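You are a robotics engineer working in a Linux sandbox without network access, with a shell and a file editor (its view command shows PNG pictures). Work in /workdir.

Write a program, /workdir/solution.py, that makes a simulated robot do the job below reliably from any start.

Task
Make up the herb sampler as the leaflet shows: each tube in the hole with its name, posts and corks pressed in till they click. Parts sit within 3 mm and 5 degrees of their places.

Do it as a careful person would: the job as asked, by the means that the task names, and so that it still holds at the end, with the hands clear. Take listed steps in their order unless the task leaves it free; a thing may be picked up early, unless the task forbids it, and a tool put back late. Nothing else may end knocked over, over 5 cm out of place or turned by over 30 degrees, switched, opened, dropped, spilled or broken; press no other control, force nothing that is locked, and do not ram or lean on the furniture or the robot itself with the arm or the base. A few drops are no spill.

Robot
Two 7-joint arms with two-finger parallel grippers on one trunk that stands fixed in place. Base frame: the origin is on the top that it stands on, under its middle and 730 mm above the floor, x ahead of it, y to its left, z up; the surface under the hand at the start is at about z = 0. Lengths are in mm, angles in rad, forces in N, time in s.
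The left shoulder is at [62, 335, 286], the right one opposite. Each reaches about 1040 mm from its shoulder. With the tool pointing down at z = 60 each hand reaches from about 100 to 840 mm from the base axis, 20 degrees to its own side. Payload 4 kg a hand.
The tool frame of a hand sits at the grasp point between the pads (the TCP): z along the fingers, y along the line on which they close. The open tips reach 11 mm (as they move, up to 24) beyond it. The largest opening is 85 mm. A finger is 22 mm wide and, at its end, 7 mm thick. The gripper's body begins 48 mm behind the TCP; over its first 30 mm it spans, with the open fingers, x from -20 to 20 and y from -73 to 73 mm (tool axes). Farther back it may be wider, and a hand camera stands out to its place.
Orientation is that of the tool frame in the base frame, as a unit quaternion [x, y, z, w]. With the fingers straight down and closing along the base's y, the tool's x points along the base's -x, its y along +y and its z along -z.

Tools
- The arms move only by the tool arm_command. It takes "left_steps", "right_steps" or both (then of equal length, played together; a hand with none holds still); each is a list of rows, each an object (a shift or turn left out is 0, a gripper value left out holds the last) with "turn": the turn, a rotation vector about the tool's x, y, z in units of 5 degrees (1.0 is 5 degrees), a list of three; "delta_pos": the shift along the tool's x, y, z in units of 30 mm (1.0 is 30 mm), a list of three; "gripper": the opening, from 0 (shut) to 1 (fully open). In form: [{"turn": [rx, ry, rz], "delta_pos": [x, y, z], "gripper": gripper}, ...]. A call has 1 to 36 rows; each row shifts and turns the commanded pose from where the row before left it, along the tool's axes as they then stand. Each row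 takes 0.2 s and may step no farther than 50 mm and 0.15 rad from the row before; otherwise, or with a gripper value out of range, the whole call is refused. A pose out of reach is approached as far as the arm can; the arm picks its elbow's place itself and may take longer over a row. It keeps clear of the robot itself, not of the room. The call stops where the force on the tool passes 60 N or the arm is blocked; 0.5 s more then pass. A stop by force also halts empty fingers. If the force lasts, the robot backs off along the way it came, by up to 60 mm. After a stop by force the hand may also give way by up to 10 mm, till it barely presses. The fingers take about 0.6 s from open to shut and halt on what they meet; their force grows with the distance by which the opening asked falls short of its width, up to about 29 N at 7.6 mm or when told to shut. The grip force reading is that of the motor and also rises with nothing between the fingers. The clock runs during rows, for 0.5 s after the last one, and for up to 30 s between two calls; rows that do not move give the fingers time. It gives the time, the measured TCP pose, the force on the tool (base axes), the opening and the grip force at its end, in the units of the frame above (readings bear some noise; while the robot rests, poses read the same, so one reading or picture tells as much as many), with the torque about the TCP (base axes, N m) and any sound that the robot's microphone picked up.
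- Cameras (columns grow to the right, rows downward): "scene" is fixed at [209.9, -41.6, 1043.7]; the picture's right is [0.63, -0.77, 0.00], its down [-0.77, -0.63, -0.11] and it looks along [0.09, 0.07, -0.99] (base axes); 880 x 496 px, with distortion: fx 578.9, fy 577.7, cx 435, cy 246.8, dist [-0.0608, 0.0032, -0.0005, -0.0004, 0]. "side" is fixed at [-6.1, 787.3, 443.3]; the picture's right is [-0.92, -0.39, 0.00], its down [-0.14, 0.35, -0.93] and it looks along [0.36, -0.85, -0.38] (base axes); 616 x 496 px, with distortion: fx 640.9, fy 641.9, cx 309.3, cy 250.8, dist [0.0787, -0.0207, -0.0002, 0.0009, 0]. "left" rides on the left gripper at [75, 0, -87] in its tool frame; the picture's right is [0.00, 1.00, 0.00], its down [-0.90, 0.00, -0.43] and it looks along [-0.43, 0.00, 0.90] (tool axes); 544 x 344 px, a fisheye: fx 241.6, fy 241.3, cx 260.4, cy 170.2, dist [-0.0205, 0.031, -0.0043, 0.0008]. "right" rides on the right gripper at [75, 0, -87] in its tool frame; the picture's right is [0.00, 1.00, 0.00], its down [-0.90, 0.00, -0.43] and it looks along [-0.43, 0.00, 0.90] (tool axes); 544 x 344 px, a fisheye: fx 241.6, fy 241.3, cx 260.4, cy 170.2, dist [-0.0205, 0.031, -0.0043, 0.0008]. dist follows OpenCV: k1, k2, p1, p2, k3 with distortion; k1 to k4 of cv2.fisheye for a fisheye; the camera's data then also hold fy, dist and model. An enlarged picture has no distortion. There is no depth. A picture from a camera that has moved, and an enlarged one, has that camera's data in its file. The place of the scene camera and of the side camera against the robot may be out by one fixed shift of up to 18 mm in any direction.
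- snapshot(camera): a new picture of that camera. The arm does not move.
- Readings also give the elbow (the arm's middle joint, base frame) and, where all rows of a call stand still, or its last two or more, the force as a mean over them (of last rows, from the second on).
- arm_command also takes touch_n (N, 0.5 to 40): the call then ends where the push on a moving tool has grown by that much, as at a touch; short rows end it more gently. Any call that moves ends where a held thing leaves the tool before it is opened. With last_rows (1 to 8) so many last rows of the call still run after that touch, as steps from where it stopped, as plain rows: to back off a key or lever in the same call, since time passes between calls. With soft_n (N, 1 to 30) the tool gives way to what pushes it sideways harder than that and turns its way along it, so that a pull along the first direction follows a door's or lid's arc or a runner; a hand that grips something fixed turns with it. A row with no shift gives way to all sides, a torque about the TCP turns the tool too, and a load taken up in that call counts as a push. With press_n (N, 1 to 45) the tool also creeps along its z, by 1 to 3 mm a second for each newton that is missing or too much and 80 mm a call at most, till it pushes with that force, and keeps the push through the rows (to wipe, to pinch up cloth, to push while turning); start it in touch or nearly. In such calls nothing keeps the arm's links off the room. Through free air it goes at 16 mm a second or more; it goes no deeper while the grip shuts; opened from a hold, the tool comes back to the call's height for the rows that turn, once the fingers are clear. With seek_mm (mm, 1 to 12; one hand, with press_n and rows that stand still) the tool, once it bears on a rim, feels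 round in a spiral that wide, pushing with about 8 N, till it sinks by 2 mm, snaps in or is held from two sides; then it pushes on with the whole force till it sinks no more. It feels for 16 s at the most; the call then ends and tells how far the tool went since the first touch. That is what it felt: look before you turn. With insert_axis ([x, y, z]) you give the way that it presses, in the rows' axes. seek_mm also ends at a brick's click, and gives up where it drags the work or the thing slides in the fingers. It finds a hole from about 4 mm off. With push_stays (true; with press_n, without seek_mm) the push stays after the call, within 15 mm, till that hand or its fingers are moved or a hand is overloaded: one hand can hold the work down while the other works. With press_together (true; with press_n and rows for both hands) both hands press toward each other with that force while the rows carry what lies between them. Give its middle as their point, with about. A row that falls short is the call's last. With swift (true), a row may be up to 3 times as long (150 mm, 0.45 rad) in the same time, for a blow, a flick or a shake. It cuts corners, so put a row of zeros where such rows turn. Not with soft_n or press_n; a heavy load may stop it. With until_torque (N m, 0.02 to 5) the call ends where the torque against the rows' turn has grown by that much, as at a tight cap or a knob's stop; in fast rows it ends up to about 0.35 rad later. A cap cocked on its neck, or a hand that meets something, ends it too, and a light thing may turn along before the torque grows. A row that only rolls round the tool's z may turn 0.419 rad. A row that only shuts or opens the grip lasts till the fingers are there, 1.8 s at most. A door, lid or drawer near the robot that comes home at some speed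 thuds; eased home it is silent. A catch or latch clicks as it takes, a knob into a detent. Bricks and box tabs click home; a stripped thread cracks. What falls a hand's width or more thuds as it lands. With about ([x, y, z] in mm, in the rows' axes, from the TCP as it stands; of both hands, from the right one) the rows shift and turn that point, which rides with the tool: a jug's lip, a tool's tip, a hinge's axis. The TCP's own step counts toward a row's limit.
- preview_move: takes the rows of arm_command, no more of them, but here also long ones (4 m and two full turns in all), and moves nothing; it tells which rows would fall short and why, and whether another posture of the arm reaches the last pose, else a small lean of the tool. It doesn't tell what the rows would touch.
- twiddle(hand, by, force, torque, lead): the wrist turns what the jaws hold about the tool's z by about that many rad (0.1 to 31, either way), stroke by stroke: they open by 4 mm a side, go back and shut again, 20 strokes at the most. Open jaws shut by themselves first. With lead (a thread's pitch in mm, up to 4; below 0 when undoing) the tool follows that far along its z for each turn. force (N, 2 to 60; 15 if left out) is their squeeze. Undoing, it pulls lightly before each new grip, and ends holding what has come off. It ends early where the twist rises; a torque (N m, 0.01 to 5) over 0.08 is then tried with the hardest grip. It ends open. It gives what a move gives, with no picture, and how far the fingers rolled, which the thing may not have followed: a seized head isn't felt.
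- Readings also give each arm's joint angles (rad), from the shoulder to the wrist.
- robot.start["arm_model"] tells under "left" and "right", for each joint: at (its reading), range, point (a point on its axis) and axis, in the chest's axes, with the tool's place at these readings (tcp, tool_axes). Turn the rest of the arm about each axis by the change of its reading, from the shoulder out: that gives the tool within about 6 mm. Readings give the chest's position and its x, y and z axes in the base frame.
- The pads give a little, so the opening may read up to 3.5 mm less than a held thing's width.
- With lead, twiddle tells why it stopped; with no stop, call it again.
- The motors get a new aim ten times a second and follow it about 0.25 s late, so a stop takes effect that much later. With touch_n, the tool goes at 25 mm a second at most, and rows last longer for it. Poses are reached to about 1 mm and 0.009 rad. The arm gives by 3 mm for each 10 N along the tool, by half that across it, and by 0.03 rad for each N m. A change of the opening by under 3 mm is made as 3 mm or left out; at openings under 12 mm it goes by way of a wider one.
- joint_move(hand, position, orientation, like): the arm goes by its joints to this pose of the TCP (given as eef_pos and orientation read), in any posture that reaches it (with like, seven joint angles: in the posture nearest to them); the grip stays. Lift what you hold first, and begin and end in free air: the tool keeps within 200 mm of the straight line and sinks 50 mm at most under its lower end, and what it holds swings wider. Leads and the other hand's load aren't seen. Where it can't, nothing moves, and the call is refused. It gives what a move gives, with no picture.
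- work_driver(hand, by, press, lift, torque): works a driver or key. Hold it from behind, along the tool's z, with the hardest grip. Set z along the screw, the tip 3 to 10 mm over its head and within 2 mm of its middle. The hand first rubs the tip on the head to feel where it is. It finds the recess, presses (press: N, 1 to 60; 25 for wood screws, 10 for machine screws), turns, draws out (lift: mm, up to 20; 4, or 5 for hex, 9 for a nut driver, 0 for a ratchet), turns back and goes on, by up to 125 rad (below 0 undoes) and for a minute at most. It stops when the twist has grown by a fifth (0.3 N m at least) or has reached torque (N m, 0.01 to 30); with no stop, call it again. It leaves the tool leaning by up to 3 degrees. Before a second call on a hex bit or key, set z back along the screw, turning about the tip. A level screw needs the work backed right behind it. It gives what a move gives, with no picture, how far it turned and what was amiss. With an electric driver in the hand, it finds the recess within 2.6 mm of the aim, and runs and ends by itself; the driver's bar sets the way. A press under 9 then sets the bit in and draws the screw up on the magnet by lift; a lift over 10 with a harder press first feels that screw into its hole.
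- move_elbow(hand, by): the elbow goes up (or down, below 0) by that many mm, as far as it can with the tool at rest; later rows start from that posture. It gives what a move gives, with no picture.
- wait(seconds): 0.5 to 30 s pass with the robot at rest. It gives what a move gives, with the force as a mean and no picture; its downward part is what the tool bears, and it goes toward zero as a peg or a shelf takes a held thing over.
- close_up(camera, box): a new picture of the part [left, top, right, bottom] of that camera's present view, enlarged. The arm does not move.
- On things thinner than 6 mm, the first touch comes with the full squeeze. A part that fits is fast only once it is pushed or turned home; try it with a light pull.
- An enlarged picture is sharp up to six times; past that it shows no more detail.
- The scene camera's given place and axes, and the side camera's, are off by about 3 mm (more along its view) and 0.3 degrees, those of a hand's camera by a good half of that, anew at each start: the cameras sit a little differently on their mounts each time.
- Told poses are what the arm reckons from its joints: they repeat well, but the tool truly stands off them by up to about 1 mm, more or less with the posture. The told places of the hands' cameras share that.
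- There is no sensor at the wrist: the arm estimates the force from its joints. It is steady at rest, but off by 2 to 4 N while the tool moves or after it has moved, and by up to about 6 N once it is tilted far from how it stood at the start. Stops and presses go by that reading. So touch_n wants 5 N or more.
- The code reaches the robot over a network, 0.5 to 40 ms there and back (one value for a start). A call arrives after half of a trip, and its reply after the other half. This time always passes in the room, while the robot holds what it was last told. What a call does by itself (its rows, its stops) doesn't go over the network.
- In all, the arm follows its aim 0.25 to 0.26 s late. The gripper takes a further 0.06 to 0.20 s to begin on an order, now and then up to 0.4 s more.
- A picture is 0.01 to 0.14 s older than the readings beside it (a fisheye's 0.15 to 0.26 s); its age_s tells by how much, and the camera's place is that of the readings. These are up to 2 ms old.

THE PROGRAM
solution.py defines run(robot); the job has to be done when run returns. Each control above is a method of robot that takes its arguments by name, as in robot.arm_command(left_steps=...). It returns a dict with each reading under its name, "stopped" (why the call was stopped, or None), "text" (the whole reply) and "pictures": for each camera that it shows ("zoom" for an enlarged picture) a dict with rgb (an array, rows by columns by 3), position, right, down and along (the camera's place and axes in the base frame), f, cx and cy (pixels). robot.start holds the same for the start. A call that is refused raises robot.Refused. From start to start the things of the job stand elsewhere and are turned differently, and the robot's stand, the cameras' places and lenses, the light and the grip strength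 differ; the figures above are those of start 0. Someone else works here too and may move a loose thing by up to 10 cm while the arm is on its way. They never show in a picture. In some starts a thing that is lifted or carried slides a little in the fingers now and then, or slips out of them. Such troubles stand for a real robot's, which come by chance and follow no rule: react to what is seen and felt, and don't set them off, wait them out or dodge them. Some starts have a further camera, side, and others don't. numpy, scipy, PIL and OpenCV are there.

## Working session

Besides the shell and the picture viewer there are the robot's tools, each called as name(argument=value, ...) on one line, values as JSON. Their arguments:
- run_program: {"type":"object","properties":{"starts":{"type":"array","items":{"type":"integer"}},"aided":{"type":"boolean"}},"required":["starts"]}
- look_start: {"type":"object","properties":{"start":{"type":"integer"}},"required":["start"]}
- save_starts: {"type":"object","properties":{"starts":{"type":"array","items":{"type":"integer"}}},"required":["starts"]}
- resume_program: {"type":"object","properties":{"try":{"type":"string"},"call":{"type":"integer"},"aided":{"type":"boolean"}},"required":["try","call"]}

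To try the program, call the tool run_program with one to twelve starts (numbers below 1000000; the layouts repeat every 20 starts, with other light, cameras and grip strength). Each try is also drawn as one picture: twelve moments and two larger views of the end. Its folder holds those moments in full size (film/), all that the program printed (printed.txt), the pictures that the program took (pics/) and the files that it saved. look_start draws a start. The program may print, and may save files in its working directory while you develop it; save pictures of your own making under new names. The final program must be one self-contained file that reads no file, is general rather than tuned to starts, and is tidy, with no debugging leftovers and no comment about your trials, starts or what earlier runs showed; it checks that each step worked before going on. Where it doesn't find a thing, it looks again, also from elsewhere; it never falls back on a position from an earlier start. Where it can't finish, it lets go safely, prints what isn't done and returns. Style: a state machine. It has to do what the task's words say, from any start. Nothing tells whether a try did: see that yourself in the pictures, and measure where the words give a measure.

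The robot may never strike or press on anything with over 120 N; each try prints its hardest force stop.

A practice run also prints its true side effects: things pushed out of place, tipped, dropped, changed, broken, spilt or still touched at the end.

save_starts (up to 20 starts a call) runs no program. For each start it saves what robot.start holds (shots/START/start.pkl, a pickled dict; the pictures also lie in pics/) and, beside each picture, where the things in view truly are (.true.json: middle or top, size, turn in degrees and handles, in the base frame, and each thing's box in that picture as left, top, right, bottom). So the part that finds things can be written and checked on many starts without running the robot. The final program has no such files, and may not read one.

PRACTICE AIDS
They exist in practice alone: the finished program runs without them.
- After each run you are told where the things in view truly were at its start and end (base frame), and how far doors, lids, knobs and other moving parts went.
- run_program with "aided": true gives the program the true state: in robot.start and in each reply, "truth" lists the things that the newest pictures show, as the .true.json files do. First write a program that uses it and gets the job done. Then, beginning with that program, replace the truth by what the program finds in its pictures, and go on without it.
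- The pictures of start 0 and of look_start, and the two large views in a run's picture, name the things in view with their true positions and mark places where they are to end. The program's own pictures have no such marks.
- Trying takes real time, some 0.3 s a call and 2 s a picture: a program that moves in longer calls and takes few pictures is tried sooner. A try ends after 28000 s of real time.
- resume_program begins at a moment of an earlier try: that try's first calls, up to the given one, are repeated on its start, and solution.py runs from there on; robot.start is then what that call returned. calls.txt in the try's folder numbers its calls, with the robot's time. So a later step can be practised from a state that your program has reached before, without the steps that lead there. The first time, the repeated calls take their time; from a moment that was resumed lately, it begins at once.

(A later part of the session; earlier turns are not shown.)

run_program(starts=[62,66,77,54,612,521])

```text
start 62: the program ran to its end; ended at 968 s after 856 calls; force stops 0; side effects: none; picture: runs/051_start62/film.png
truly, at the start (base frame, mm): rack rail middle [390.0, 40.0, 16.0], turned -90.0 degrees; mint tube middle [330.0, 240.0, 68.0], turned -120.0 degrees; camomile tube middle [260.0, 360.0, 68.0], turned -105.0 degrees; hibiscus tube middle [330.0, 300.0, 68.0], turned -90.0 degrees; lavender tube middle [260.0, 300.0, 68.0], turned -75.0 degrees; marigold tube middle [260.0, 240.0, 68.0], turned -60.0 degrees; rack post middle [448.0, 1.0, 19.0], turned -144.0 degrees; rack post middle [329.0, -256.0, 19.0], turned 90.0 degrees; cork stopper middle [379.0, -277.0, 23.0], turned 83.0 degrees; cork stopper middle [249.0, -148.0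, 23.0], turned -149.0 degrees; cork stopper middle [507.0, -260.0, 13.0], turned 101.0 degrees; cork stopper middle [333.0, -24.0, 23.0], turned -85.0 degrees; cork stopper middle [348.0, -373.0, 13.0], turned -89.0 degrees; herb sampler leaflet middle [622.0, 66.0, 133.0], turned -88.0 degrees; sampler board middle [330.0, 40.0, 19.0], turned -90.0 degrees; rack base middle [270.0, 40.0, 21.0], turned -90.0 degrees
truly, at the end (base frame, mm): rack rail middle [271.0, 41.0, 86.0], turned -90.0 degrees; mint tube middle [270.0, 124.0, 78.0], turned -135.0 degrees; camomile tube middle [271.0, 83.0, 78.0], turned 165.0 degrees; hibiscus tube middle [270.0, 41.0, 78.0], turned -136.0 degrees; lavender tube middle [271.0, -2.0, 78.0], turned -150.0 degrees; marigold tube middle [270.0, -43.0, 78.0], turned -31.0 degrees; rack post middle [270.0, -78.0, 56.0], turned 108.0 degrees; rack post middle [271.0, 158.0, 56.0], turned -154.0 degrees; cork stopper middle [270.0, -43.0, 136.0], turned 143.0 degrees; cork stopper middle [270.0, 124.0, 136.0], turned 172.0 degrees; cork stopper middle [271.0, -2.0, 136.0], turned 32.0 degrees; cork stopper middle [270.0, 41.0, 136.0], turned -160.0 degrees; cork stopper middle [271.0, 83.0, 136.0], turned 32.0 degrees
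121 INJECT drop post [ 486. -372.   64.]
122 carry: a post slipped out of the fingers
217 approach: the post is not where it was
323 INJECT drop tube [330. 301. 223.]
324 carry: a tube slipped out of the fingers
572 INJECT drop cork [ 248. -148.  182.]
573 carry: a cork slipped out of the fingers

start 66: the program ran to its end; ended at 964 s after 908 calls; force stops 0; side effects: none; picture: runs/051_start66/film.png
truly, at the start (base frame, mm): rack rail middle [417.0, 187.0, 16.0], turned 80.0 degrees; mint tube middle [330.0, 240.0, 68.0], turned -120.0 degrees; camomile tube middle [260.0, 360.0, 68.0], turned -105.0 degrees; hibiscus tube middle [330.0, 300.0, 68.0], turned -90.0 degrees; lavender tube middle [260.0, 300.0, 68.0], turned -75.0 degrees; marigold tube middle [260.0, 240.0, 68.0], turned -60.0 degrees; rack post middle [393.0, -98.0, 19.0], turned -125.0 degrees; rack post middle [272.0, -126.0, 19.0], turned -133.0 degrees; cork stopper middle [408.0, -266.0, 23.0], turned -8.0 degrees; cork stopper middle [393.0, -331.0, 13.0], turned -160.0 degrees; cork stopper middle [286.0, -266.0, 23.0], turned 100.0 degrees; cork stopper middle [436.0, -22.0, 23.0], turned -130.0 degrees; cork stopper middle [280.0, -381.0, 13.0], turned -177.0 degrees; herb sampler leaflet middle [587.0, -30.0, 133.0], turned -90.0 degrees; rack base middle [270.0, 40.0, 21.0], turned -90.0 degrees; sampler board middle [330.0, 40.0, 19.0], turned -90.0 degrees
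truly, at the end (base frame, mm): rack rail middle [417.0, 187.0, 16.0], turned 80.0 degrees; mint tube middle [330.0, 240.0, 68.0], turned -120.0 degrees; camomile tube middle [260.0, 360.0, 68.0], turned -105.0 degrees; hibiscus tube middle [330.0, 300.0, 68.0], turned -90.0 degrees; lavender tube middle [260.0, 300.0, 68.0], turned -75.0 degrees; marigold tube middle [260.0, 240.0, 68.0], turned -60.0 degrees; rack post middle [270.0, 159.0, 56.0], turned 41.0 degrees; rack post middle [196.0, -526.0, 9.0], turned -95.0 degrees; cork stopper middle [408.0, -266.0, 23.0], turned -8.0 degrees; cork stopper middle [393.0, -331.0, 13.0], turned -160.0 degrees; cork stopper middle [286.0, -266.0, 23.0], turned 100.0 degrees; cork stopper middle [438.0, -24.0, 23.0], turned -134.0 degrees; cork stopper middle [280.0, -381.0, 13.0], turned -177.0 degrees
80 INJECT drop post [284. -98. 122.]
81 carry: a post slipped out of the fingers
341 approach: the post is not where it was
377 approach: the post is not where it was
481 approach: the post is not where it was
522 approach: the post is not where it was
566 grasp: the fingers did not get hold of the post
626 grasp: the fingers did not get hold of the post
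650 approach: the post is not where it was
686 approach: the post is not where it was
717 choose: there is no way to grasp a post
760 approach: the post is not where it was
807 choose: there is no way to grasp a post
852 approach: the post is not where it was
905 approach: the post is not where it was
908 Not done: 1 of 2 posts not in place.
908 Not done: 1 of 1 rails not in place.
908 Not done: 5 of 5 tubes not in place.
908 Not done: 5 of 5 corks not in place.

start 77: the program ran to its end; ended at 874 s after 879 calls; force stops 0; side effects: none; picture: runs/051_start77/film.png
truly, at the start (base frame, mm): rack rail middle [307.0, 74.0, 16.0], turned -90.0 degrees; mint tube middle [280.0, 240.0, 68.0], turned -120.0 degrees; camomile tube middle [210.0, 360.0, 68.0], turned -105.0 degrees; hibiscus tube middle [280.0, 300.0, 68.0], turned -90.0 degrees; lavender tube middle [210.0, 300.0, 68.0], turned -75.0 degrees; marigold tube middle [210.0, 240.0, 68.0], turned -60.0 degrees; rack post middle [323.0, -138.0, 19.0], turned 93.0 degrees; rack post middle [359.0, -267.0, 19.0], turned 129.0 degrees; cork stopper middle [391.0, -208.0, 23.0], turned -17.0 degrees; cork stopper middle [306.0, -285.0, 23.0], turned 151.0 degrees; cork stopper middle [205.0, -280.0, 23.0], turned -90.0 degrees; cork stopper middle [410.0, -129.0, 13.0], turned -101.0 degrees; cork stopper middle [241.0, -231.0, 23.0], turned -135.0 degrees; herb sampler leaflet middle [568.0, 35.0, 133.0], turned -90.0 degrees; sampler board middle [280.0, 40.0, 19.0], turned -90.0 degrees; rack base middle [220.0, 40.0, 21.0], turned -90.0 degrees
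truly, at the end (base frame, mm): rack rail middle [307.0, 74.0, 16.0], turned -90.0 degrees; mint tube middle [280.0, 240.0, 68.0], turned -120.0 degrees; camomile tube middle [210.0, 360.0, 68.0], turned -105.0 degrees; hibiscus tube middle [280.0, 300.0, 68.0], turned -90.0 degrees; lavender tube middle [210.0, 300.0, 68.0], turned -75.0 degrees; marigold tube middle [210.0, 240.0, 68.0], turned -60.0 degrees; rack post middle [219.0, -77.0, 56.0], turned 40.0 degrees; rack post middle [268.0, 133.0, 19.0], turned -164.0 degrees; cork stopper middle [391.0, -208.0, 23.0], turned -17.0 degrees; cork stopper middle [306.0, -285.0, 23.0], turned 151.0 degrees; cork stopper middle [205.0, -280.0, 23.0], turned -90.0 degrees; cork stopper middle [410.0, -129.0, 13.0], turned -101.0 degrees; cork stopper middle [241.0, -231.0, 23.0], turned -135.0 degrees
138 INJECT drop post [220. 158. 130.]
139 carry: a post slipped out of the fingers
228 choose: there is no way to grasp a post
333 choose: there is no way to grasp a post
349 choose: there is no way to grasp a post
433 choose: there is no way to grasp a post
449 choose: there is no way to grasp a post
513 choose: there is no way to grasp a post
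569 choose: there is no way to grasp a post
650 grasp: the fingers did not get hold of the post
725 approach: the post is not where it was
751 approach: the post is not where it was
839 choose: there is no way to grasp a post
855 choose: there is no way to grasp a post
876 choose: there is no way to grasp a post
879 Not done: 1 of 2 posts not in place.
879 Not done: 1 of 1 rails not in place.
879 Not done: 5 of 5 tubes not in place.
879 Not done: 5 of 5 corks not in place.

start 54: the program ran to its end; ended at 900 s after 826 calls; force stops 0; side effects: none; picture: runs/051_start54/film.png
truly, at the start (base frame, mm): rack rail middle [390.0, 40.0, 16.0], turned -90.0 degrees; mint tube middle [330.0, 240.0, 68.0], turned -120.0 degrees; camomile tube middle [260.0, 360.0, 68.0], turned -105.0 degrees; hibiscus tube middle [330.0, 300.0, 68.0], turned -90.0 degrees; lavender tube middle [260.0, 300.0, 68.0], turned -75.0 degrees; marigold tube middle [260.0, 240.0, 68.0], turned -60.0 degrees; rack post middle [341.0, -59.0, 19.0], turned 153.0 degrees; rack post middle [363.0, -200.0, 19.0], turned 157.0 degrees; cork stopper middle [409.0, -293.0, 23.0], turned 25.0 degrees; cork stopper middle [338.0, -300.0, 23.0], turned -108.0 degrees; cork stopper middle [273.0, -237.0, 23.0], turned -75.0 degrees; cork stopper middle [448.0, -1.0, 23.0], turned -65.0 degrees; cork stopper middle [286.0, -160.0, 23.0], turned -166.0 degrees; herb sampler leaflet middle [606.0, -15.0, 133.0], turned -94.0 degrees; sampler board middle [330.0, 40.0, 19.0], turned -90.0 degrees; rack base middle [270.0, 40.0, 21.0], turned -90.0 degrees
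truly, at the end (base frame, mm): rack rail middle [270.0, 40.0, 86.0], turned -90.0 degrees; mint tube middle [270.0, 124.0, 78.0], turned 6.0 degrees; camomile tube middle [270.0, 81.0, 78.0], turned -146.0 degrees; hibiscus tube middle [269.0, 39.0, 78.0], turned 9.0 degrees; lavender tube middle [269.0, -2.0, 78.0], turned -3.0 degrees; marigold tube middle [268.0, -45.0, 78.0], turned 15.0 degrees; rack post middle [270.0, 158.0, 56.0], turned -72.0 degrees; rack post middle [269.0, -78.0, 56.0], turned 18.0 degrees; cork stopper middle [269.0, -45.0, 136.0], turned 101.0 degrees; cork stopper middle [269.0, 39.0, 136.0], turned 171.0 degrees; cork stopper middle [270.0, 124.0, 136.0], turned -165.0 degrees; cork stopper middle [269.0, -2.0, 136.0], turned -95.0 degrees; cork stopper middle [270.0, 81.0, 136.0], turned 134.0 degrees
87 INJECT drop post [269. 158. 130.]
88 carry: a post slipped out of the fingers
367 INJECT drop tube [270. 124. 173.]
368 carry: a tube slipped out of the fingers
401 INJECT drop tube [287. 114. 173.]
402 carry: a tube slipped out of the fingers
686 INJECT drop cork [ 338. -300.  207.]
687 carry: a cork slipped out of the fingers

start 612: the program ran to its end; ended at 929 s after 805 calls; force stops 0; side effects: none; picture: runs/051_start612/film.png
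truly, at the start (base frame, mm): rack rail middle [390.0, -60.0, 16.0], turned -90.0 degrees; mint tube middle [330.0, 140.0, 68.0], turned -120.0 degrees; camomile tube middle [260.0, 260.0, 68.0], turned -105.0 degrees; hibiscus tube middle [330.0, 200.0, 68.0], turned -90.0 degrees; lavender tube middle [260.0, 200.0, 68.0], turned -75.0 degrees; marigold tube middle [260.0, 140.0, 68.0], turned -60.0 degrees; rack post middle [372.0, -224.0, 19.0], turned -171.0 degrees; rack post middle [250.0, -350.0, 19.0], turned 159.0 degrees; cork stopper middle [500.0, -395.0, 13.0], turned -89.0 degrees; cork stopper middle [277.0, -225.0, 23.0], turned -165.0 degrees; cork stopper middle [392.0, -415.0, 23.0], turned 10.0 degrees; cork stopper middle [320.0, -260.0, 23.0], turned -90.0 degrees; cork stopper middle [335.0, -347.0, 23.0], turned 94.0 degrees; herb sampler leaflet middle [602.0, -119.0, 133.0], turned -92.0 degrees; sampler board middle [330.0, -60.0, 19.0], turned -90.0 degrees; rack base middle [270.0, -60.0, 21.0], turned -90.0 degrees
truly, at the end (base frame, mm): rack rail middle [271.0, -60.0, 86.0], turned -90.0 degrees; mint tube middle [272.0, 24.0, 78.0], turned 44.0 degrees; camomile tube middle [271.0, -18.0, 78.0], turned -31.0 degrees; hibiscus tube middle [271.0, -59.0, 78.0], turned -60.0 degrees; lavender tube middle [271.0, -101.0, 78.0], turned 31.0 degrees; marigold tube middle [270.0, -144.0, 78.0], turned 60.0 degrees; rack post middle [270.0, -178.0, 56.0], turned 11.0 degrees; rack post middle [271.0, 58.0, 56.0], turned -27.0 degrees; cork stopper middle [271.0, -18.0, 136.0], turned -78.0 degrees; cork stopper middle [272.0, 24.0, 136.0], turned 177.0 degrees; cork stopper middle [270.0, -144.0, 136.0], turned 115.0 degrees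; cork stopper middle [271.0, -59.0, 136.0], turned -45.0 degrees; cork stopper middle [271.0, -101.0, 136.0], turned 158.0 degrees
79 INJECT drop post [ 360. -219.  125.]
80 carry: a post slipped out of the fingers
314 INJECT drop tube [272.  24. 173.]
315 carry: a tube slipped out of the fingers
371 INJECT drop tube [262. 200. 223.]
372 carry: a tube slipped out of the fingers
538 INJECT drop cork [ 467. -299.   58.]
539 carry: a cork slipped out of the fingers

start 521: the program ran to its end; ended at 1539 s after 1211 calls; force stops 0; side effects: none; picture: runs/051_start521/film.png
truly, at the start (base frame, mm): rack rail middle [390.0, -10.0, 16.0], turned -90.0 degrees; mint tube middle [330.0, 190.0, 68.0], turned -120.0 degrees; camomile tube middle [260.0, 310.0, 68.0], turned -105.0 degrees; hibiscus tube middle [330.0, 250.0, 68.0], turned -90.0 degrees; lavender tube middle [260.0, 250.0, 68.0], turned -75.0 degrees; marigold tube middle [260.0, 190.0, 68.0], turned -60.0 degrees; rack post middle [438.0, -151.0, 19.0], turned 106.0 degrees; rack post middle [315.0, -296.0, 19.0], turned 116.0 degrees; cork stopper middle [370.0, -237.0, 23.0], turned 92.0 degrees; cork stopper middle [362.0, -328.0, 23.0], turned -114.0 degrees; cork stopper middle [433.0, -286.0, 23.0], turned 21.0 degrees; cork stopper middle [320.0, -210.0, 23.0], turned -90.0 degrees; cork stopper middle [461.0, -345.0, 13.0], turned 89.0 degrees; herb sampler leaflet middle [615.0, 34.0, 133.0], turned -92.0 degrees; sampler board middle [330.0, -10.0, 19.0], turned -90.0 degrees; rack base middle [270.0, -10.0, 21.0], turned -90.0 degrees
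truly, at the end (base frame, mm): rack rail middle [270.0, -9.0, 86.0], turned -90.0 degrees; mint tube middle [270.0, 75.0, 78.0], turned 22.0 degrees; camomile tube middle [270.0, 33.0, 78.0], turned -118.0 degrees; hibiscus tube middle [295.0, 258.0, 36.0], turned -8.0 degrees; lavender tube middle [270.0, -51.0, 78.0], turned 3.0 degrees; marigold tube middle [270.0, -93.0, 78.0], turned 31.0 degrees; rack post middle [270.0, 109.0, 56.0], turned -123.0 degrees; rack post middle [270.0, -127.0, 56.0], turned 11.0 degrees; cork stopper middle [270.0, 75.0, 136.0], turned 17.0 degrees; cork stopper middle [270.0, -51.0, 136.0], turned -68.0 degrees; cork stopper middle [424.0, -299.0, 23.0], turned -10.0 degrees; cork stopper middle [270.0, 33.0, 136.0], turned -164.0 degrees; cork stopper middle [270.0, -93.0, 136.0], turned 164.0 degrees
129 INJECT drop post [ 380. -265.  123.]
130 carry: a post slipped out of the fingers
156 approach: the left arm did not get to [ 373. -270.   85.]
428 INJECT drop tube [268.  75. 173.]
429 carry: a tube slipped out of the fingers
462 INJECT drop tube [287.  64. 172.]
463 carry: a tube slipped out of the fingers
711 INJECT drop cork [ 433. -286.  182.]
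712 carry: a cork slipped out of the fingers
747 choose: there is no way to grasp a tube
766 choose: there is no way to grasp a tube
782 choose: there is no way to grasp a tube
855 choose: there is no way to grasp a tube
873 choose: there is no way to grasp a tube
917 approach: the tube is not where it was
1176 choose: there is no way to grasp a tube
1195 choose: there is no way to grasp a tube
1211 choose: there is no way to grasp a tube
1211 Not done: 1 of 5 tubes not in place.
1211 Not done: 1 of 5 corks not in place.
```

```bash
cd /workdir && ls && ls dev src && wc -l src/*.py && cat dev/build.sh
```

```text
__pycache__
dev
mont.py
pics
runs
shots
solution.py
src
start0
tab.py
dev:
alias.py
alias2.py
arms.py
build.sh
collect.py
collect2.py
cover.py
debug.py
dv.py
e1.py
e2.py
ed.py
final_041.py
inject.py
inject_rail.py
kin.py
ks.sh
ksim.py
last.sh
lib.py
loads.py
meas.py
mir.py
model.py
pokes.py
rp.py
setup.py
slant.py
src_041
t1.py
t10.py
t11.py
t12.py
t13.py
t14.py
t15.py
t16.py
t17.py
t18.py
t2.py
t3.py
t4.py
t5.py
t6.py
t7.py
t8.py
t9.py
tools.py
vv.sh
wedge.py

src:
a_geometry.py
b_vision.py
c_arm.py
d_survey.py
e_plan.py
f_job.py
  291 src/a_geometry.py
  254 src/b_vision.py
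  492 src/c_arm.py
  224 src/d_survey.py
  228 src/e_plan.py
  536 src/f_job.py
 2025 total
#!/bin/bash
cd /workdir; if [ "$1" = final ]; then cat src/[a-z]_*.py > solution.py; else cat src/[a-z]_*.py dev/debug.py > solution.py; fi; python3 -m py_compile solution.py && (python3 -m pyflakes solution.py 2>/dev/null; wc -l solution.py)
```

```bash
cd /workdir && cat src/a_geometry.py src/b_vision.py
```

```text
"""Make up the herb sampler in the leaflet's order: posts, rail, tubes, corks.

The parts are found and measured by matching their outlines in enlarged pictures. A planner
picks the hand, the grasp and the way, and puts a part down to take it anew where one grasp
can't bring it into its place. The class Job at the end is the state machine.
Lengths are in mm; angles are in degrees unless they are joint angles or rotation vectors.
"""
import itertools
from dataclasses import dataclass, replace

import cv2
import numpy as np
from scipy.optimize import least_squares, linear_sum_assignment
from scipy.spatial.transform import Rotation

X, Y, UP = np.eye(3)


class Trouble(Exception):
    """A step did not work."""


# ---------------------------------------------------------------- geometry

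def norm(v):
    return np.linalg.norm(v, axis=-1)


def unit(v):
    v = np.asarray(v, float)
    return v / np.maximum(norm(v), 1e-9)[..., None]


def ramp(x):
    """A cost that sets in softly above zero."""
    return np.maximum(x, 0) ** 2


def rotation(vector):
    return cv2.Rodrigues(np.asarray(vector, float))[0]


def rotation_vector(R):
    return Rotation.from_matrix(R).as_rotvec()


def heading(yaw):
    return np.array([np.cos(np.radians(yaw)), np.sin(np.radians(yaw)), 0.0])


def azimuth(v):
    return np.degrees(np.arctan2(v[1], v[0]))


def wrap(angle):
    return (angle + 180) % 360 - 180


def leaning(yaw, pitch=0.0):
    """Axes whose z leans from the vertical toward the heading yaw."""
    return rotation(np.radians(yaw) * UP) @ rotation([0, np.radians(pitch), 0])


class Pose:
    """A place p with axes R."""

    def __init__(self, p=(0, 0, 0), R=np.eye(3)):
        self.p, self.R = np.array(p, float), R

    def __matmul__(self, other):
        return Pose(self.world(other.p), self.R @ other.R)

    def world(self, points):
        return np.asarray(points) @ self.R.T + self.p

    def local(self, points):
        return (points - self.p) @ self.R

    def inverse(self):
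        return Pose(-self.p @ self.R, self.R.T)

    def moved(self, shift, turn=(0, 0, 0)):
        """Shifted, and turned about its own place, in the outer axes."""
        return Pose(self.p + shift, rotation(turn) @ self.R)

    def apart(self, other):
        return norm(self.p - other.p), np.degrees(norm(rotation_vector(self.R.T @ other.R)))

    @property
    def axis(self):
        return self.R[:, 2]


# ---------------------------------------------------------------- shapes

def circle(centre, radius, step):
    """Points and tangents of a level circle."""
    angle = np.linspace(0, 2 * np.pi, 2 * max(5, round(np.pi * radius / step)), endpoint=False)
    out = np.c_[np.cos(angle), np.sin(angle), 0 * angle]
    return np.asarray(centre) + radius * out, np.c_[-out[:, 1], out[:, 0], out[:, 2]]


def line(a, b, step):
    a, b = np.asarray(a, float), np.asarray(b, float)
    count = max(1, round(norm(b - a) / step))
    return a + np.outer((np.arange(count) + 0.5) / count, b - a), np.tile(unit(b - a), (count, 1))


def edge_rows(points, tangents, weight):
    """Outline samples as rows of place, tangent and weight."""
    return np.c_[points, tangents, np.broadcast_to(weight, len(points))]


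class Turned:
    """A solid of revolution: its profile of (radius, height) from bottom to top, and circles
    (radius, height) that show on its top."""

    def __init__(self, name, profile, marks=()):
        self.name, self.profile, self.marks = name, np.array(profile, float), marks
        self.radius, self.top = self.profile.max(0)
        self.size = np.hypot(self.radius, self.top)
        self.sides = np.diff(self.profile, axis=0)
        self.normals = unit(self.sides[:, ::-1] * [1, -1])
        heights = np.linspace(-1, 1, 2 + int(self.top / 4)) * (self.top - 5)
        self.balls = np.c_[np.outer(heights, UP), self.radius_at(heights)]

    def height(self, pitch):
        """How high its middle is when it rests with its axis leaning by pitch."""
        return (self.profile @ [abs(np.sin(np.radians(pitch))), -np.cos(np.radians(pitch))]).max()

    def radius_at(self, z):
        return np.interp(z, self.profile[:, 1], self.profile[:, 0], left=-1, right=-1)

    def distance(self, points):
        r, z = np.hypot(points[..., 0], points[..., 1]), points[..., 2]
        offset = np.stack([r, z], -1)[..., None, :] - self.profile[:-1]
        share = np.clip((offset * self.sides).sum(-1) / (self.sides ** 2).sum(-1), 0, 1)
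        gap = norm(offset - share[..., None] * self.sides).min(-1)
        return np.where(r < self.radius_at(z), -gap, gap)

    def flanks(self, eye, low, high, step):
        """The two lines along which the eye grazes the side between two profile points."""
        nr, nz = unit([high[1] - low[1], low[0] - high[0]])
        cosine = (nr * low[0] + nz * (low[1] - eye[2])) / (nr * norm(eye[:2]) + 1e-9)
        for sign in (-1, 1) if abs(cosine) < 1 else ():
            out = heading(azimuth(eye) + sign * np.degrees(np.arccos(cosine)))
            yield line(low[0] * out + low[1] * UP, high[0] * out + high[1] * UP, step)

    def outline(self, eye, step):
        rows = [edge_rows(*circle(z * UP, r, step), 0.7) for r, z in self.marks]
        for k, (r, z) in enumerate(self.profile[1:-1]):
            points, tangents = circle(z * UP, r, step)
            sight = unit(eye - points)
            sight = np.c_[(sight[:, :2] * points[:, :2]).sum(1) / r, sight[:, 2]]
            below, above = (sight @ self.normals[k:k + 2].T > 0).T
            crease = 0.5 * (1 - self.normals[k] @ self.normals[k + 1])
            rows.append(edge_rows(points, tangents, (below ^ above) + crease * (below & above)))
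        for low, high in zip(self.profile, self.profile[1:]):
            if high[1] - low[1] > 2:
                rows += [edge_rows(*flank, 1) for flank in self.flanks(eye, low, high, step)]
        rows = np.vstack(rows)
        rows = rows[rows[:, 6] > 0]
        rays = rows[:, :3] + np.geomspace(0.7, 2 * self.size, 14)[:, None, None] * unit(
            eye - rows[:, :3])
        inside = np.hypot(rays[..., 0], rays[..., 1]) < self.radius_at(rays[..., 2]) - 0.1
        return rows[~inside.any(0)]


class Tube(Turned):
    """A glass tube; what shows best is its coloured band and the herbs in it."""
    BAND, BAND_RADIUS, HERBS, HERB_RADIUS = (17.0, 37.0), 12.7, 37.3, 10.8
    CORE = np.vstack([circle(z * UP, 6, 4)[0] for z in (-15, 0, 15, 25, 35)])

    def __init__(self):
        super().__init__('tube', [(0, -57.5), (12.5, -57.5), (12.5, 57.5), (0, 57.5)])

    def outline(self, eye, step):
        r, band, rows = self.radius, self.BAND_RADIUS, []
        for radius, z, weight, all_round in (
                (band, self.BAND[0], 1, False), (band, self.BAND[1], 1, False),
                (self.HERB_RADIUS, self.HERBS, 1, eye[2] > self.HERBS),
                (r, self.top, 0.4, True), (r, -self.top, 0.3, False)):
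            points, tangents = circle(z * UP, radius, step)
            front = ((eye - points)[:, :2] * points[:, :2]).sum(1) > 0
            rows.append(edge_rows(points, tangents, weight)[front | all_round])
        levels = (-self.top, *self.BAND, self.top)
        for low, high, radius, weight in zip(levels, levels[1:], (r, band, r), (0.4, 1, 0.4)):
            rows += [edge_rows(*flank, weight)
                     for flank in self.flanks(eye, (radius, low), (radius, high), step)]
        return np.vstack(rows)

    def colour_spots(self, eye):
        """Places on the band that face the eye."""
        return np.array([self.radius * heading(azimuth(eye) + turn) + z * UP
                         for turn in range(-50, 51, 10)
                         for z in np.linspace(self.BAND[0] + 3, self.BAND[1] - 3, 5)])


class Plate:
    """A flat box, with circles (x, y, height over the top, radius) that show on it."""

    def __init__(self, name, size, marks=(), corner=0.0):
        self.name, self.half, self.marks, self.corner = name, np.array(size) / 2, marks, corner
        self.radius, self.top, self.size = self.half[1], self.half[2], norm(self.half)
        ball = max(self.top, self.radius / 5)
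        spread = [np.linspace(ball - h, h - ball, 1 + int(h / ball)) for h in self.half[:2]]
        self.balls = np.array([(x, y, 0, ball) for x, y in itertools.product(*spread)])

    def height(self, pitch):
        return self.half @ abs(leaning(0, pitch)[2])

    def distance(self, points):
        out = np.abs(points) - self.half
        return norm(np.maximum(out, 0)) + np.minimum(out.max(-1), 0)

    def outline(self, eye, step):
        top = np.copysign(self.top, eye[2]) * UP
        rows = [edge_rows(*circle(top + place, r, min(step, r / 2)), 1) for *place, r in self.marks]
        for k, sign in itertools.product((0, 1), (-1, 1)):
            middle = sign * self.half[k] * np.eye(3)[k]
            reach = (self.half[1 - k] - self.corner) * np.eye(3)[1 - k]
            points, tangents = line(middle - reach, middle + reach, 1.5 * step)
            shows = sign * eye[k] - self.half[k] > 0.1 * abs(eye[2])
            rows.append(edge_rows(points + top, tangents, 0.5 if shows else 1))
            if shows:
                rows.append(edge_rows(points - top, tangents, 0.5))
        return np.vstack(rows)


TUBE_HOLES = (-84, -42, 0, 42, 84)
POST_HOLES = (-118, 118)
LABEL_ROW = -24
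CUP_PLACES = ((200, 0), (260, 0), (200, 70), (260, 70), (320, 70))
RING_PLACES = ((-200, -70), (-260, -70))
BOARD = Plate('board', (720, 240, 10), [(*place, 28, 19.5) for place in CUP_PLACES] +
              [(*place, 10, r) for place in RING_PLACES for r in (5.75, 11.5)])
BASE = Plate('base', (270, 64, 22),
             [(x, 0, 0, 13.3) for x in TUBE_HOLES] + [(x, 0, 0, 5.2) for x in POST_HOLES], 4)
RAIL = Plate('rail', (270, 42, 12),
             [(x, 0, 0, 13.3) for x in TUBE_HOLES] + [(x, 0, 0, 5.7) for x in POST_HOLES], 4)
LEAFLET = Plate('leaflet', (420, 300, 2))
POST = Turned('post', [(0, -35), (3.8, -35), (5, -33.8), (5, -24), (9, -24), (9, 24), (5, 24),
                       (5, 33.8), (3.8, 35), (0, 35)])
CORK = Turned('cork', [(0, -13), (8.2, -13), (10, -11), (10, -0.5), (13.94, -0.5), (13.94, 11),
                       (12.5, 13), (0, 13)])
TUBE = Tube()
CUP = Turned('cup', [(0, -14), (19.5, -14), (19.5, 14), (0, 14)], [(13.5, 14)])
RING = Turned('ring', [(0, -5), (11.5, -5), (11.5, 5), (0, 5)], [(5.75, 5)])
BOARD_TOP = 2 * BOARD.top

# The parts in the leaflet's order, with their middles (x, z) in the axes of the base.
SEATS = {POST: [(x, 35.0) for x in POST_HOLES], RAIL: [(0, 65.0)],
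         TUBE: [(x, 57.0) for x in TUBE_HOLES], CORK: [(x, 115.5) for x in TUBE_HOLES]}


@dataclass(eq=False)
class Thing:
    shape: object
    pose: Pose
    score: float = 0.0          # how well its outline matched when last seen
    hues: object = 0.0          # of a tube: how much its colour speaks against each label
    herb: int = None            # of a tube: the number of the label that it belongs to
    top_known: bool = True      # of a post: whether its axis is known to point to its top
    seat: int = None            # the number of the place in the rack where it is
    done: bool = False
    former: tuple = ()          # the poses from which it has been taken up

    def at(self, pose):
        return replace(self, pose=pose)

    @property
    def lengthwise(self):
        return self.pose.R[:, 0] if self.shape is RAIL else self.pose.axis

    @property
    def is_fallen(self):
        return self.shape in (TUBE, RAIL) and self.pose.axis[2] < 0.999

    def is_end_on(self, eye):
        """Whether it has fallen and is seen from its end, where a tube is just a round thing."""
        return self.is_fallen and abs(unit(eye - self.pose.p) @ self.lengthwise) > 0.94

    def distance(self, points):
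        return self.shape.distance(self.pose.local(points))

    def balls(self):
        return np.c_[self.pose.world(self.shape.balls[:, :3]), self.shape.balls[:, 3]]

    def outline(self, eye, step):
        rows = self.shape.outline(self.pose.local(eye), step)
        return self.pose.world(rows[:, :3]), rows[:, 3:6] @ self.pose.R.T, rows[:, 6]


# ---------------------------------------------------------------- seeing

COLOUR_AXES = np.array([[0.3, 0.5, 0.2], [2.4, -2.4, 0.0], [0.9, 0.9, -1.8]], np.float32)
LINEAR_LIGHT = (np.arange(256, dtype=np.float32) / 255) ** np.float32(2.2)
FAINT_EDGE = 0.13
STRIP = 96      # rows of cells that are worked on at a time, to save memory
NO_BALLS = np.zeros((0, 4))


def sample(image, pixels):
    pixels = pixels.astype(np.float32)
    return cv2.remap(image, pixels[..., 0], pixels[..., 1], cv2.INTER_LINEAR)


def edge_tensor(rgb, blur):
    """The products xx, xy, yy of the colour gradient, and what they come to at a faint edge."""
    image = cv2.GaussianBlur(cv2.transform(cv2.LUT(rgb, LINEAR_LIGHT), COLOUR_AXES), (0, 0), blur)
    gx, gy = (cv2.Sobel(image, cv2.CV_32F, *order, scale=2.5 * blur / 8)
              for order in ((1, 0), (0, 1)))
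    faint = FAINT_EDGE * (image[..., 0] + 0.012)
    return np.dstack([(gx * gx).sum(2), (gx * gy).sum(2), (gy * gy).sum(2), faint * faint])


def edge_across(tensor, nx, ny):
    """The contrast across a direction, and from 0 to 1 how surely an edge runs square to it."""
    xx, xy, yy, faint = np.moveaxis(tensor, -1, 0)
    across = np.maximum(nx * nx * xx + 2 * nx * ny * xy + ny * ny * yy, 0)
    share = across / (xx + yy + 1e-12)
    return np.sqrt(across), across / (across + faint + 1e-12) * share * share * share


class View:
    """A picture and its camera. fix corrects the camera's told pose; blockers are balls
    (x, y, z, radius) that hide what lies behind them."""

    def __init__(self, picture, fix=Pose(), blockers=NO_BALLS):
        self.picture, self.blockers = picture, blockers
        self.rgb = np.ascontiguousarray(picture['rgb'], np.uint8)
        axes = np.array([picture[name] for name in ('right', 'down', 'along')], float).T
        self.pose = fix @ Pose(picture['position'], axes)
        self.size = np.array(self.rgb.shape[1::-1])
        self.tensor = None

    def project(self, points):
        data = self.picture
        x, y, z = np.moveaxis(self.pose.local(points), -1, 0)
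        if data.get('model') == 'fisheye':
            off_axis = np.hypot(x, y) + 1e-9
            angle = np.arctan2(off_axis, z)
            gain = angle * np.polyval(np.r_[data['dist'][::-1], 1], angle ** 2) / off_axis
        else:
            gain = 1 / np.maximum(z, 1)
            if data.get('dist') is not None:
                gain = gain * np.polyval([*data['dist'][1::-1], 1], (x * x + y * y) * gain ** 2)
        return np.stack([x * gain * data['f'] + data['cx'],
                         y * gain * data.get('fy', data['f']) + data['cy']], -1)

    def pixel(self, point):
        """How many mm a pixel spans at a point."""
        return norm(point - self.pose.p) / self.picture['f']

    def holds(self, pixels):
        u, v = np.moveaxis(pixels, -1, 0)
        return (u > 3) & (v > 3) & (u < self.size[0] - 4) & (v < self.size[1] - 4)

    def covers(self, points):
        return self.holds(self.project(points))

    def shows(self, points, blockers=NO_BALLS):
        balls = np.vstack([self.blockers, blockers])
        rays, centres = points - self.pose.p, balls[:, :3] - self.pose.p
        along = unit(rays) @ centres.T
        depth = balls[:, 3] ** 2 - (centres ** 2).sum(1) + along ** 2
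        hidden = (depth > 0) & (along > 0) & (along < norm(rays)[:, None])
        return self.covers(points) & ~hidden.any(1)

    def colours(self, points):
        return sample(self.rgb, self.project(points)[None])[0].astype(float)

    def edges_near(self, points, tangents, reach):
        """For each outline point its normal in the picture, and the offsets (in pixels) and
        strengths of the edges that cross that normal."""
        if self.tensor is None:
            self.tensor = edge_tensor(self.rgb, 1.1)
        pixels = self.project(points)
        normals = unit(self.project(points + 0.1 * tangents) - pixels)[:, ::-1] * [1, -1]
        offsets = np.arange(-np.ceil(reach) - 2, np.ceil(reach) + 3)
        strip = sample(self.tensor, pixels[:, None] + offsets[:, None] * normals[:, None])
        contrast, sure = edge_across(strip, normals[:, :1], normals[:, 1:])
        before, here, after = contrast[:, :-2], contrast[:, 1:-1], contrast[:, 2:]
        peak = (here > before) & (here >= after)
        shift = 0.5 * (after - before) / np.maximum(2 * here - before - after, 1e-12)
        return normals, offsets[1:-1] + peak * shift, peak * sure[:, 1:-1]


def enlarged(robot, camera, lens, points, margin):
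    """A close-up of the part of a camera's present view, lens, that holds the points."""
    points = np.reshape(points, (-1, 3))
    pixels = np.clip(lens.project(points), 0, lens.size)
    border = max(margin / lens.pixel(points.mean(0)), 4)
    low = np.maximum(pixels.min(0) - border, 0)
    high = np.minimum(pixels.max(0) + border, lens.size)
    return robot.close_up(camera=camera, box=[int(v) for v in (*low, *high)])['pictures']['zoom']


def search(view, templates, low, high, cell, least, count):
    """Slide things that stand at x = y = 0 over an area of the table and return the best hits."""
    eye, level = view.pose.p, np.mean([t.pose.p[2] for t in templates])
    outlines = [t.outline(eye - [*(low + high) / 2, 0], 4 * cell)[0] for t in templates]
    relief = max(np.abs(points[:, 2] - level).max() for points in outlines)
    if eye[2] - level < relief + 20:
        return []
    slant = norm(np.maximum(abs(low - eye[:2]), abs(high - eye[:2]))) / (eye[2] - level)
    radius = max(norm(points[:, :2]).max() for points in outlines)
    rim = int((radius + relief * min(2.4 * slant, 5)) / cell) + 4
    cells = np.ceil((high - low) / cell).astype(int)
    maps = edge_maps(view, low - rim * cell, cells + 2 * rim, cell, level)
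    window = int(max(24 / cell, 2 * (eye[2] - level) / relief))
    best, which = np.zeros(cells, np.float32), np.zeros(cells, int)
    for xs, ys in itertools.product(*(np.array_split(np.arange(n), -(-n // window))
                                      for n in cells)):
        anchor = np.r_[low + cell * np.array([xs.mean(), ys.mean()]), 0]
        area = np.s_[xs[0]:xs[-1] + 1, ys[0]:ys[-1] + 1]
        for number, template in enumerate(templates):
            if template.is_end_on(eye - anchor):
                continue
            spots, bins, weights = flat_outline(template, eye - anchor, level, 3 * cell)
            corners = np.clip(np.round(spots / cell).astype(int), -rim, rim) + rim + [xs[0], ys[0]]
            total = np.zeros((len(xs), len(ys)), np.float32)
            for (i, j), k, weight in zip(corners, bins, weights / weights.sum()):
                cv2.scaleAdd(maps[k, i:i + len(xs), j:j + len(ys)], weight, total, total)
            which[area][total > best[area]] = number
            best[area] = np.maximum(best[area], total)
    peaks = np.argwhere((best >= cv2.dilate(best, np.ones((9, 9)))) & (best > least))
    hits = []
    for i, j in sorted(peaks, key=lambda peak: -best[tuple(peak)])[:count]:
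        template = templates[which[i, j]]
        hits.append(template.at(template.pose.moved(np.r_[low + cell * np.array([i, j]), 0])))
    return hits


def edge_maps(view, low, cells, cell, level):
    """The picture laid onto a level plane: how sure an edge is in each of eight directions."""
    fine = int(np.clip(round(cell / view.pixel(np.r_[low + cells * cell / 2, level])), 2, 4))
    maps = np.zeros((8, *cells), np.float32)
    for first in range(0, cells[0], STRIP):
        count = min(STRIP, cells[0] - first)
        xs = low[0] + cell * np.arange(first - 6, first + count + 6)
        plane = np.dstack(np.broadcast_arrays(xs[:, None], low[1] + cell * np.arange(cells[1]),
                                              level))
        pixels = cv2.resize(view.project(plane).astype(np.float32), None, fx=fine, fy=fine)
        inside = cv2.erode(view.holds(pixels).astype(np.uint8), np.ones((7, 7)))
        tensor = edge_tensor(sample(view.rgb, pixels), 1.0) * inside[..., None]
        for k, angle in enumerate(np.arange(8, dtype=np.float32) * np.float32(np.pi / 8)):
            sure = edge_across(tensor, np.cos(angle), -np.sin(angle))[1]
            sure = cv2.resize(cv2.dilate(sure, np.ones((3, 3))), plane.shape[1::-1],
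                              interpolation=cv2.INTER_AREA)
            maps[k, first:first + count] = cv2.GaussianBlur(sure, (0, 0), 0.6)[6:-6]
    return maps


def flat_outline(thing, eye, level, step):
    """A thing's outline as the eye throws it onto a level plane, with each piece's direction."""
    points, tangents, weights = thing.outline(eye, step)
    spots, ahead = ((eye + (p - eye) * (eye[2] - level) / (eye[2] - p[:, 2:]))[:, :2]
                    for p in (points, points + 0.1 * tangents))
    bins = np.round(np.arctan2(*(ahead - spots).T[::-1]) / (np.pi / 8)).astype(int) % 8
    return spots, bins, weights


def freedoms(shifts=(), turns=()):
    """The ways in which a thing may be off, as rows of shift and turn of the likely size."""
    return np.array([np.r_[v, 0, 0, 0] for v in shifts] +
                    [np.r_[0, 0, 0, np.radians(v)] for v in turns])


def fit(views, thing, ways, reach, blockers=NO_BALLS):
    """Move a thing along the given ways, by about reach at most, till its outline lies on the
    pictures' edges. Returns it with the share of its outline that matched as its score."""
    finest = max(0.12, 0.8 * min(view.pixel(thing.pose.p) for view in views))
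    step = np.clip(thing.shape.size / 40, 0.8, 3.0)
    amounts, fitted = np.zeros(len(ways)), thing
    widths = np.geomspace(max(reach / 5, 2 * finest), finest, 4)
    for width in widths:
        wide = width == widths[0]
        parts = [edge_evidence(view, fitted, ways, step, 1.3 * reach if wide else 4 * width, width,
                               blockers) for view in views]
        parts = [part for part in parts if part]
        if not parts:
            return replace(thing, score=0.0)
        change = best_guess(parts, len(ways)) if wide else np.zeros(len(ways))
        for _ in range(5):
            matrix, pull = np.eye(len(ways)), -amounts
            for slopes, offsets, strengths, weights in parts:
                near = strengths * np.exp(-0.5 * (offsets - (slopes @ change)[:, None]) ** 2)
                share = near * (0.3 * weights / (near.sum(1) + 0.1))[:, None]
                matrix = matrix + slopes.T @ (slopes * share.sum(1)[:, None])
                pull = pull + slopes.T @ (share * offsets).sum(1)
            change = np.linalg.solve(matrix, pull)
        amounts = amounts + change
        fitted = thing.at(thing.pose.moved(*np.split(amounts @ ways, 2)))
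    matched = sum(weights @ (strengths * np.exp(-(offsets - (slopes @ change)[:, None]) ** 2 / 8))
                  .max(1) for slopes, offsets, strengths, weights in parts)
    fitted.score = matched / (sum(part[3].sum() for part in parts) + 8)
    return fitted


def edge_evidence(view, thing, ways, step, reach, width, blockers):
    """How each outline point moves with each way, and the edges near it, in units of width."""
    points, tangents, weights = thing.outline(view.pose.p, step)
    seen = view.shows(points, blockers)
    if seen.sum() < 12:
        return None
    points, pixel = points[seen], view.pixel(thing.pose.p)
    normals, offsets, strengths = view.edges_near(points, tangents[seen], reach / pixel)
    motions = ways[:, None, :3] + np.cross(ways[:, None, 3:], points - thing.pose.p)
    slopes = ((view.project(points + 0.01 * motions) - view.project(points)) * normals).sum(2) * 100
    scale = min(pixel / width, 1.25)
    return slopes.T * scale, offsets * scale, strengths, weights[seen]


def best_guess(parts, size):
    """Of many guesses at how far a thing is off, the one that puts most outline on edges."""
    spread = np.linspace(0, 1.3, 1500)[:, None]
    guesses = spread * np.random.default_rng(0).normal(size=(len(spread), size))
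    merit = -0.002 * (guesses ** 2).sum(1) * sum(part[3].sum() for part in parts)
    for slopes, offsets, strengths, weights in parts:
        span = int(2 * np.abs(offsets).max()) + 4
        grid = np.arange(-span, span + 1) / 2
        table = (strengths[:, None] * np.exp(-0.5 * (offsets[:, None] - grid[:, None]) ** 2)).max(2)
        index = np.clip(np.round(2 * guesses @ slopes.T).astype(int) + span, 0, 2 * span)
        merit += table[np.arange(len(table)), index] @ weights
    return guesses[np.argmax(merit)]


def mount_error(tools, sightings):
    """How a hand camera sits off its told place, in the tool's axes, from where the base seemed
    to be at several tool poses."""
    ends = np.outer(POST_HOLES, (1, 0, 0)) + BASE.top * UP
    first = Pose([*sightings[0].p[:2], BOARD_TOP + BASE.top],
                 leaning(azimuth(sightings[0].R[:, 0])))

    def error(x):
        return Pose(x[:3], rotation(x[3:6]))

    def misfit(x):
        base = first.moved([x[6], x[7], 0], x[8] * UP).world(ends)
        gaps = [(tool @ error(x) @ tool.inverse() @ seen).world(ends) - base
                for tool, seen in zip(tools, sightings)]
        return np.r_[np.ravel(gaps) / 0.25, x[:3] / 4, x[3:6] / 0.004]

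    return error(least_squares(misfit, np.zeros(9)).x)
```

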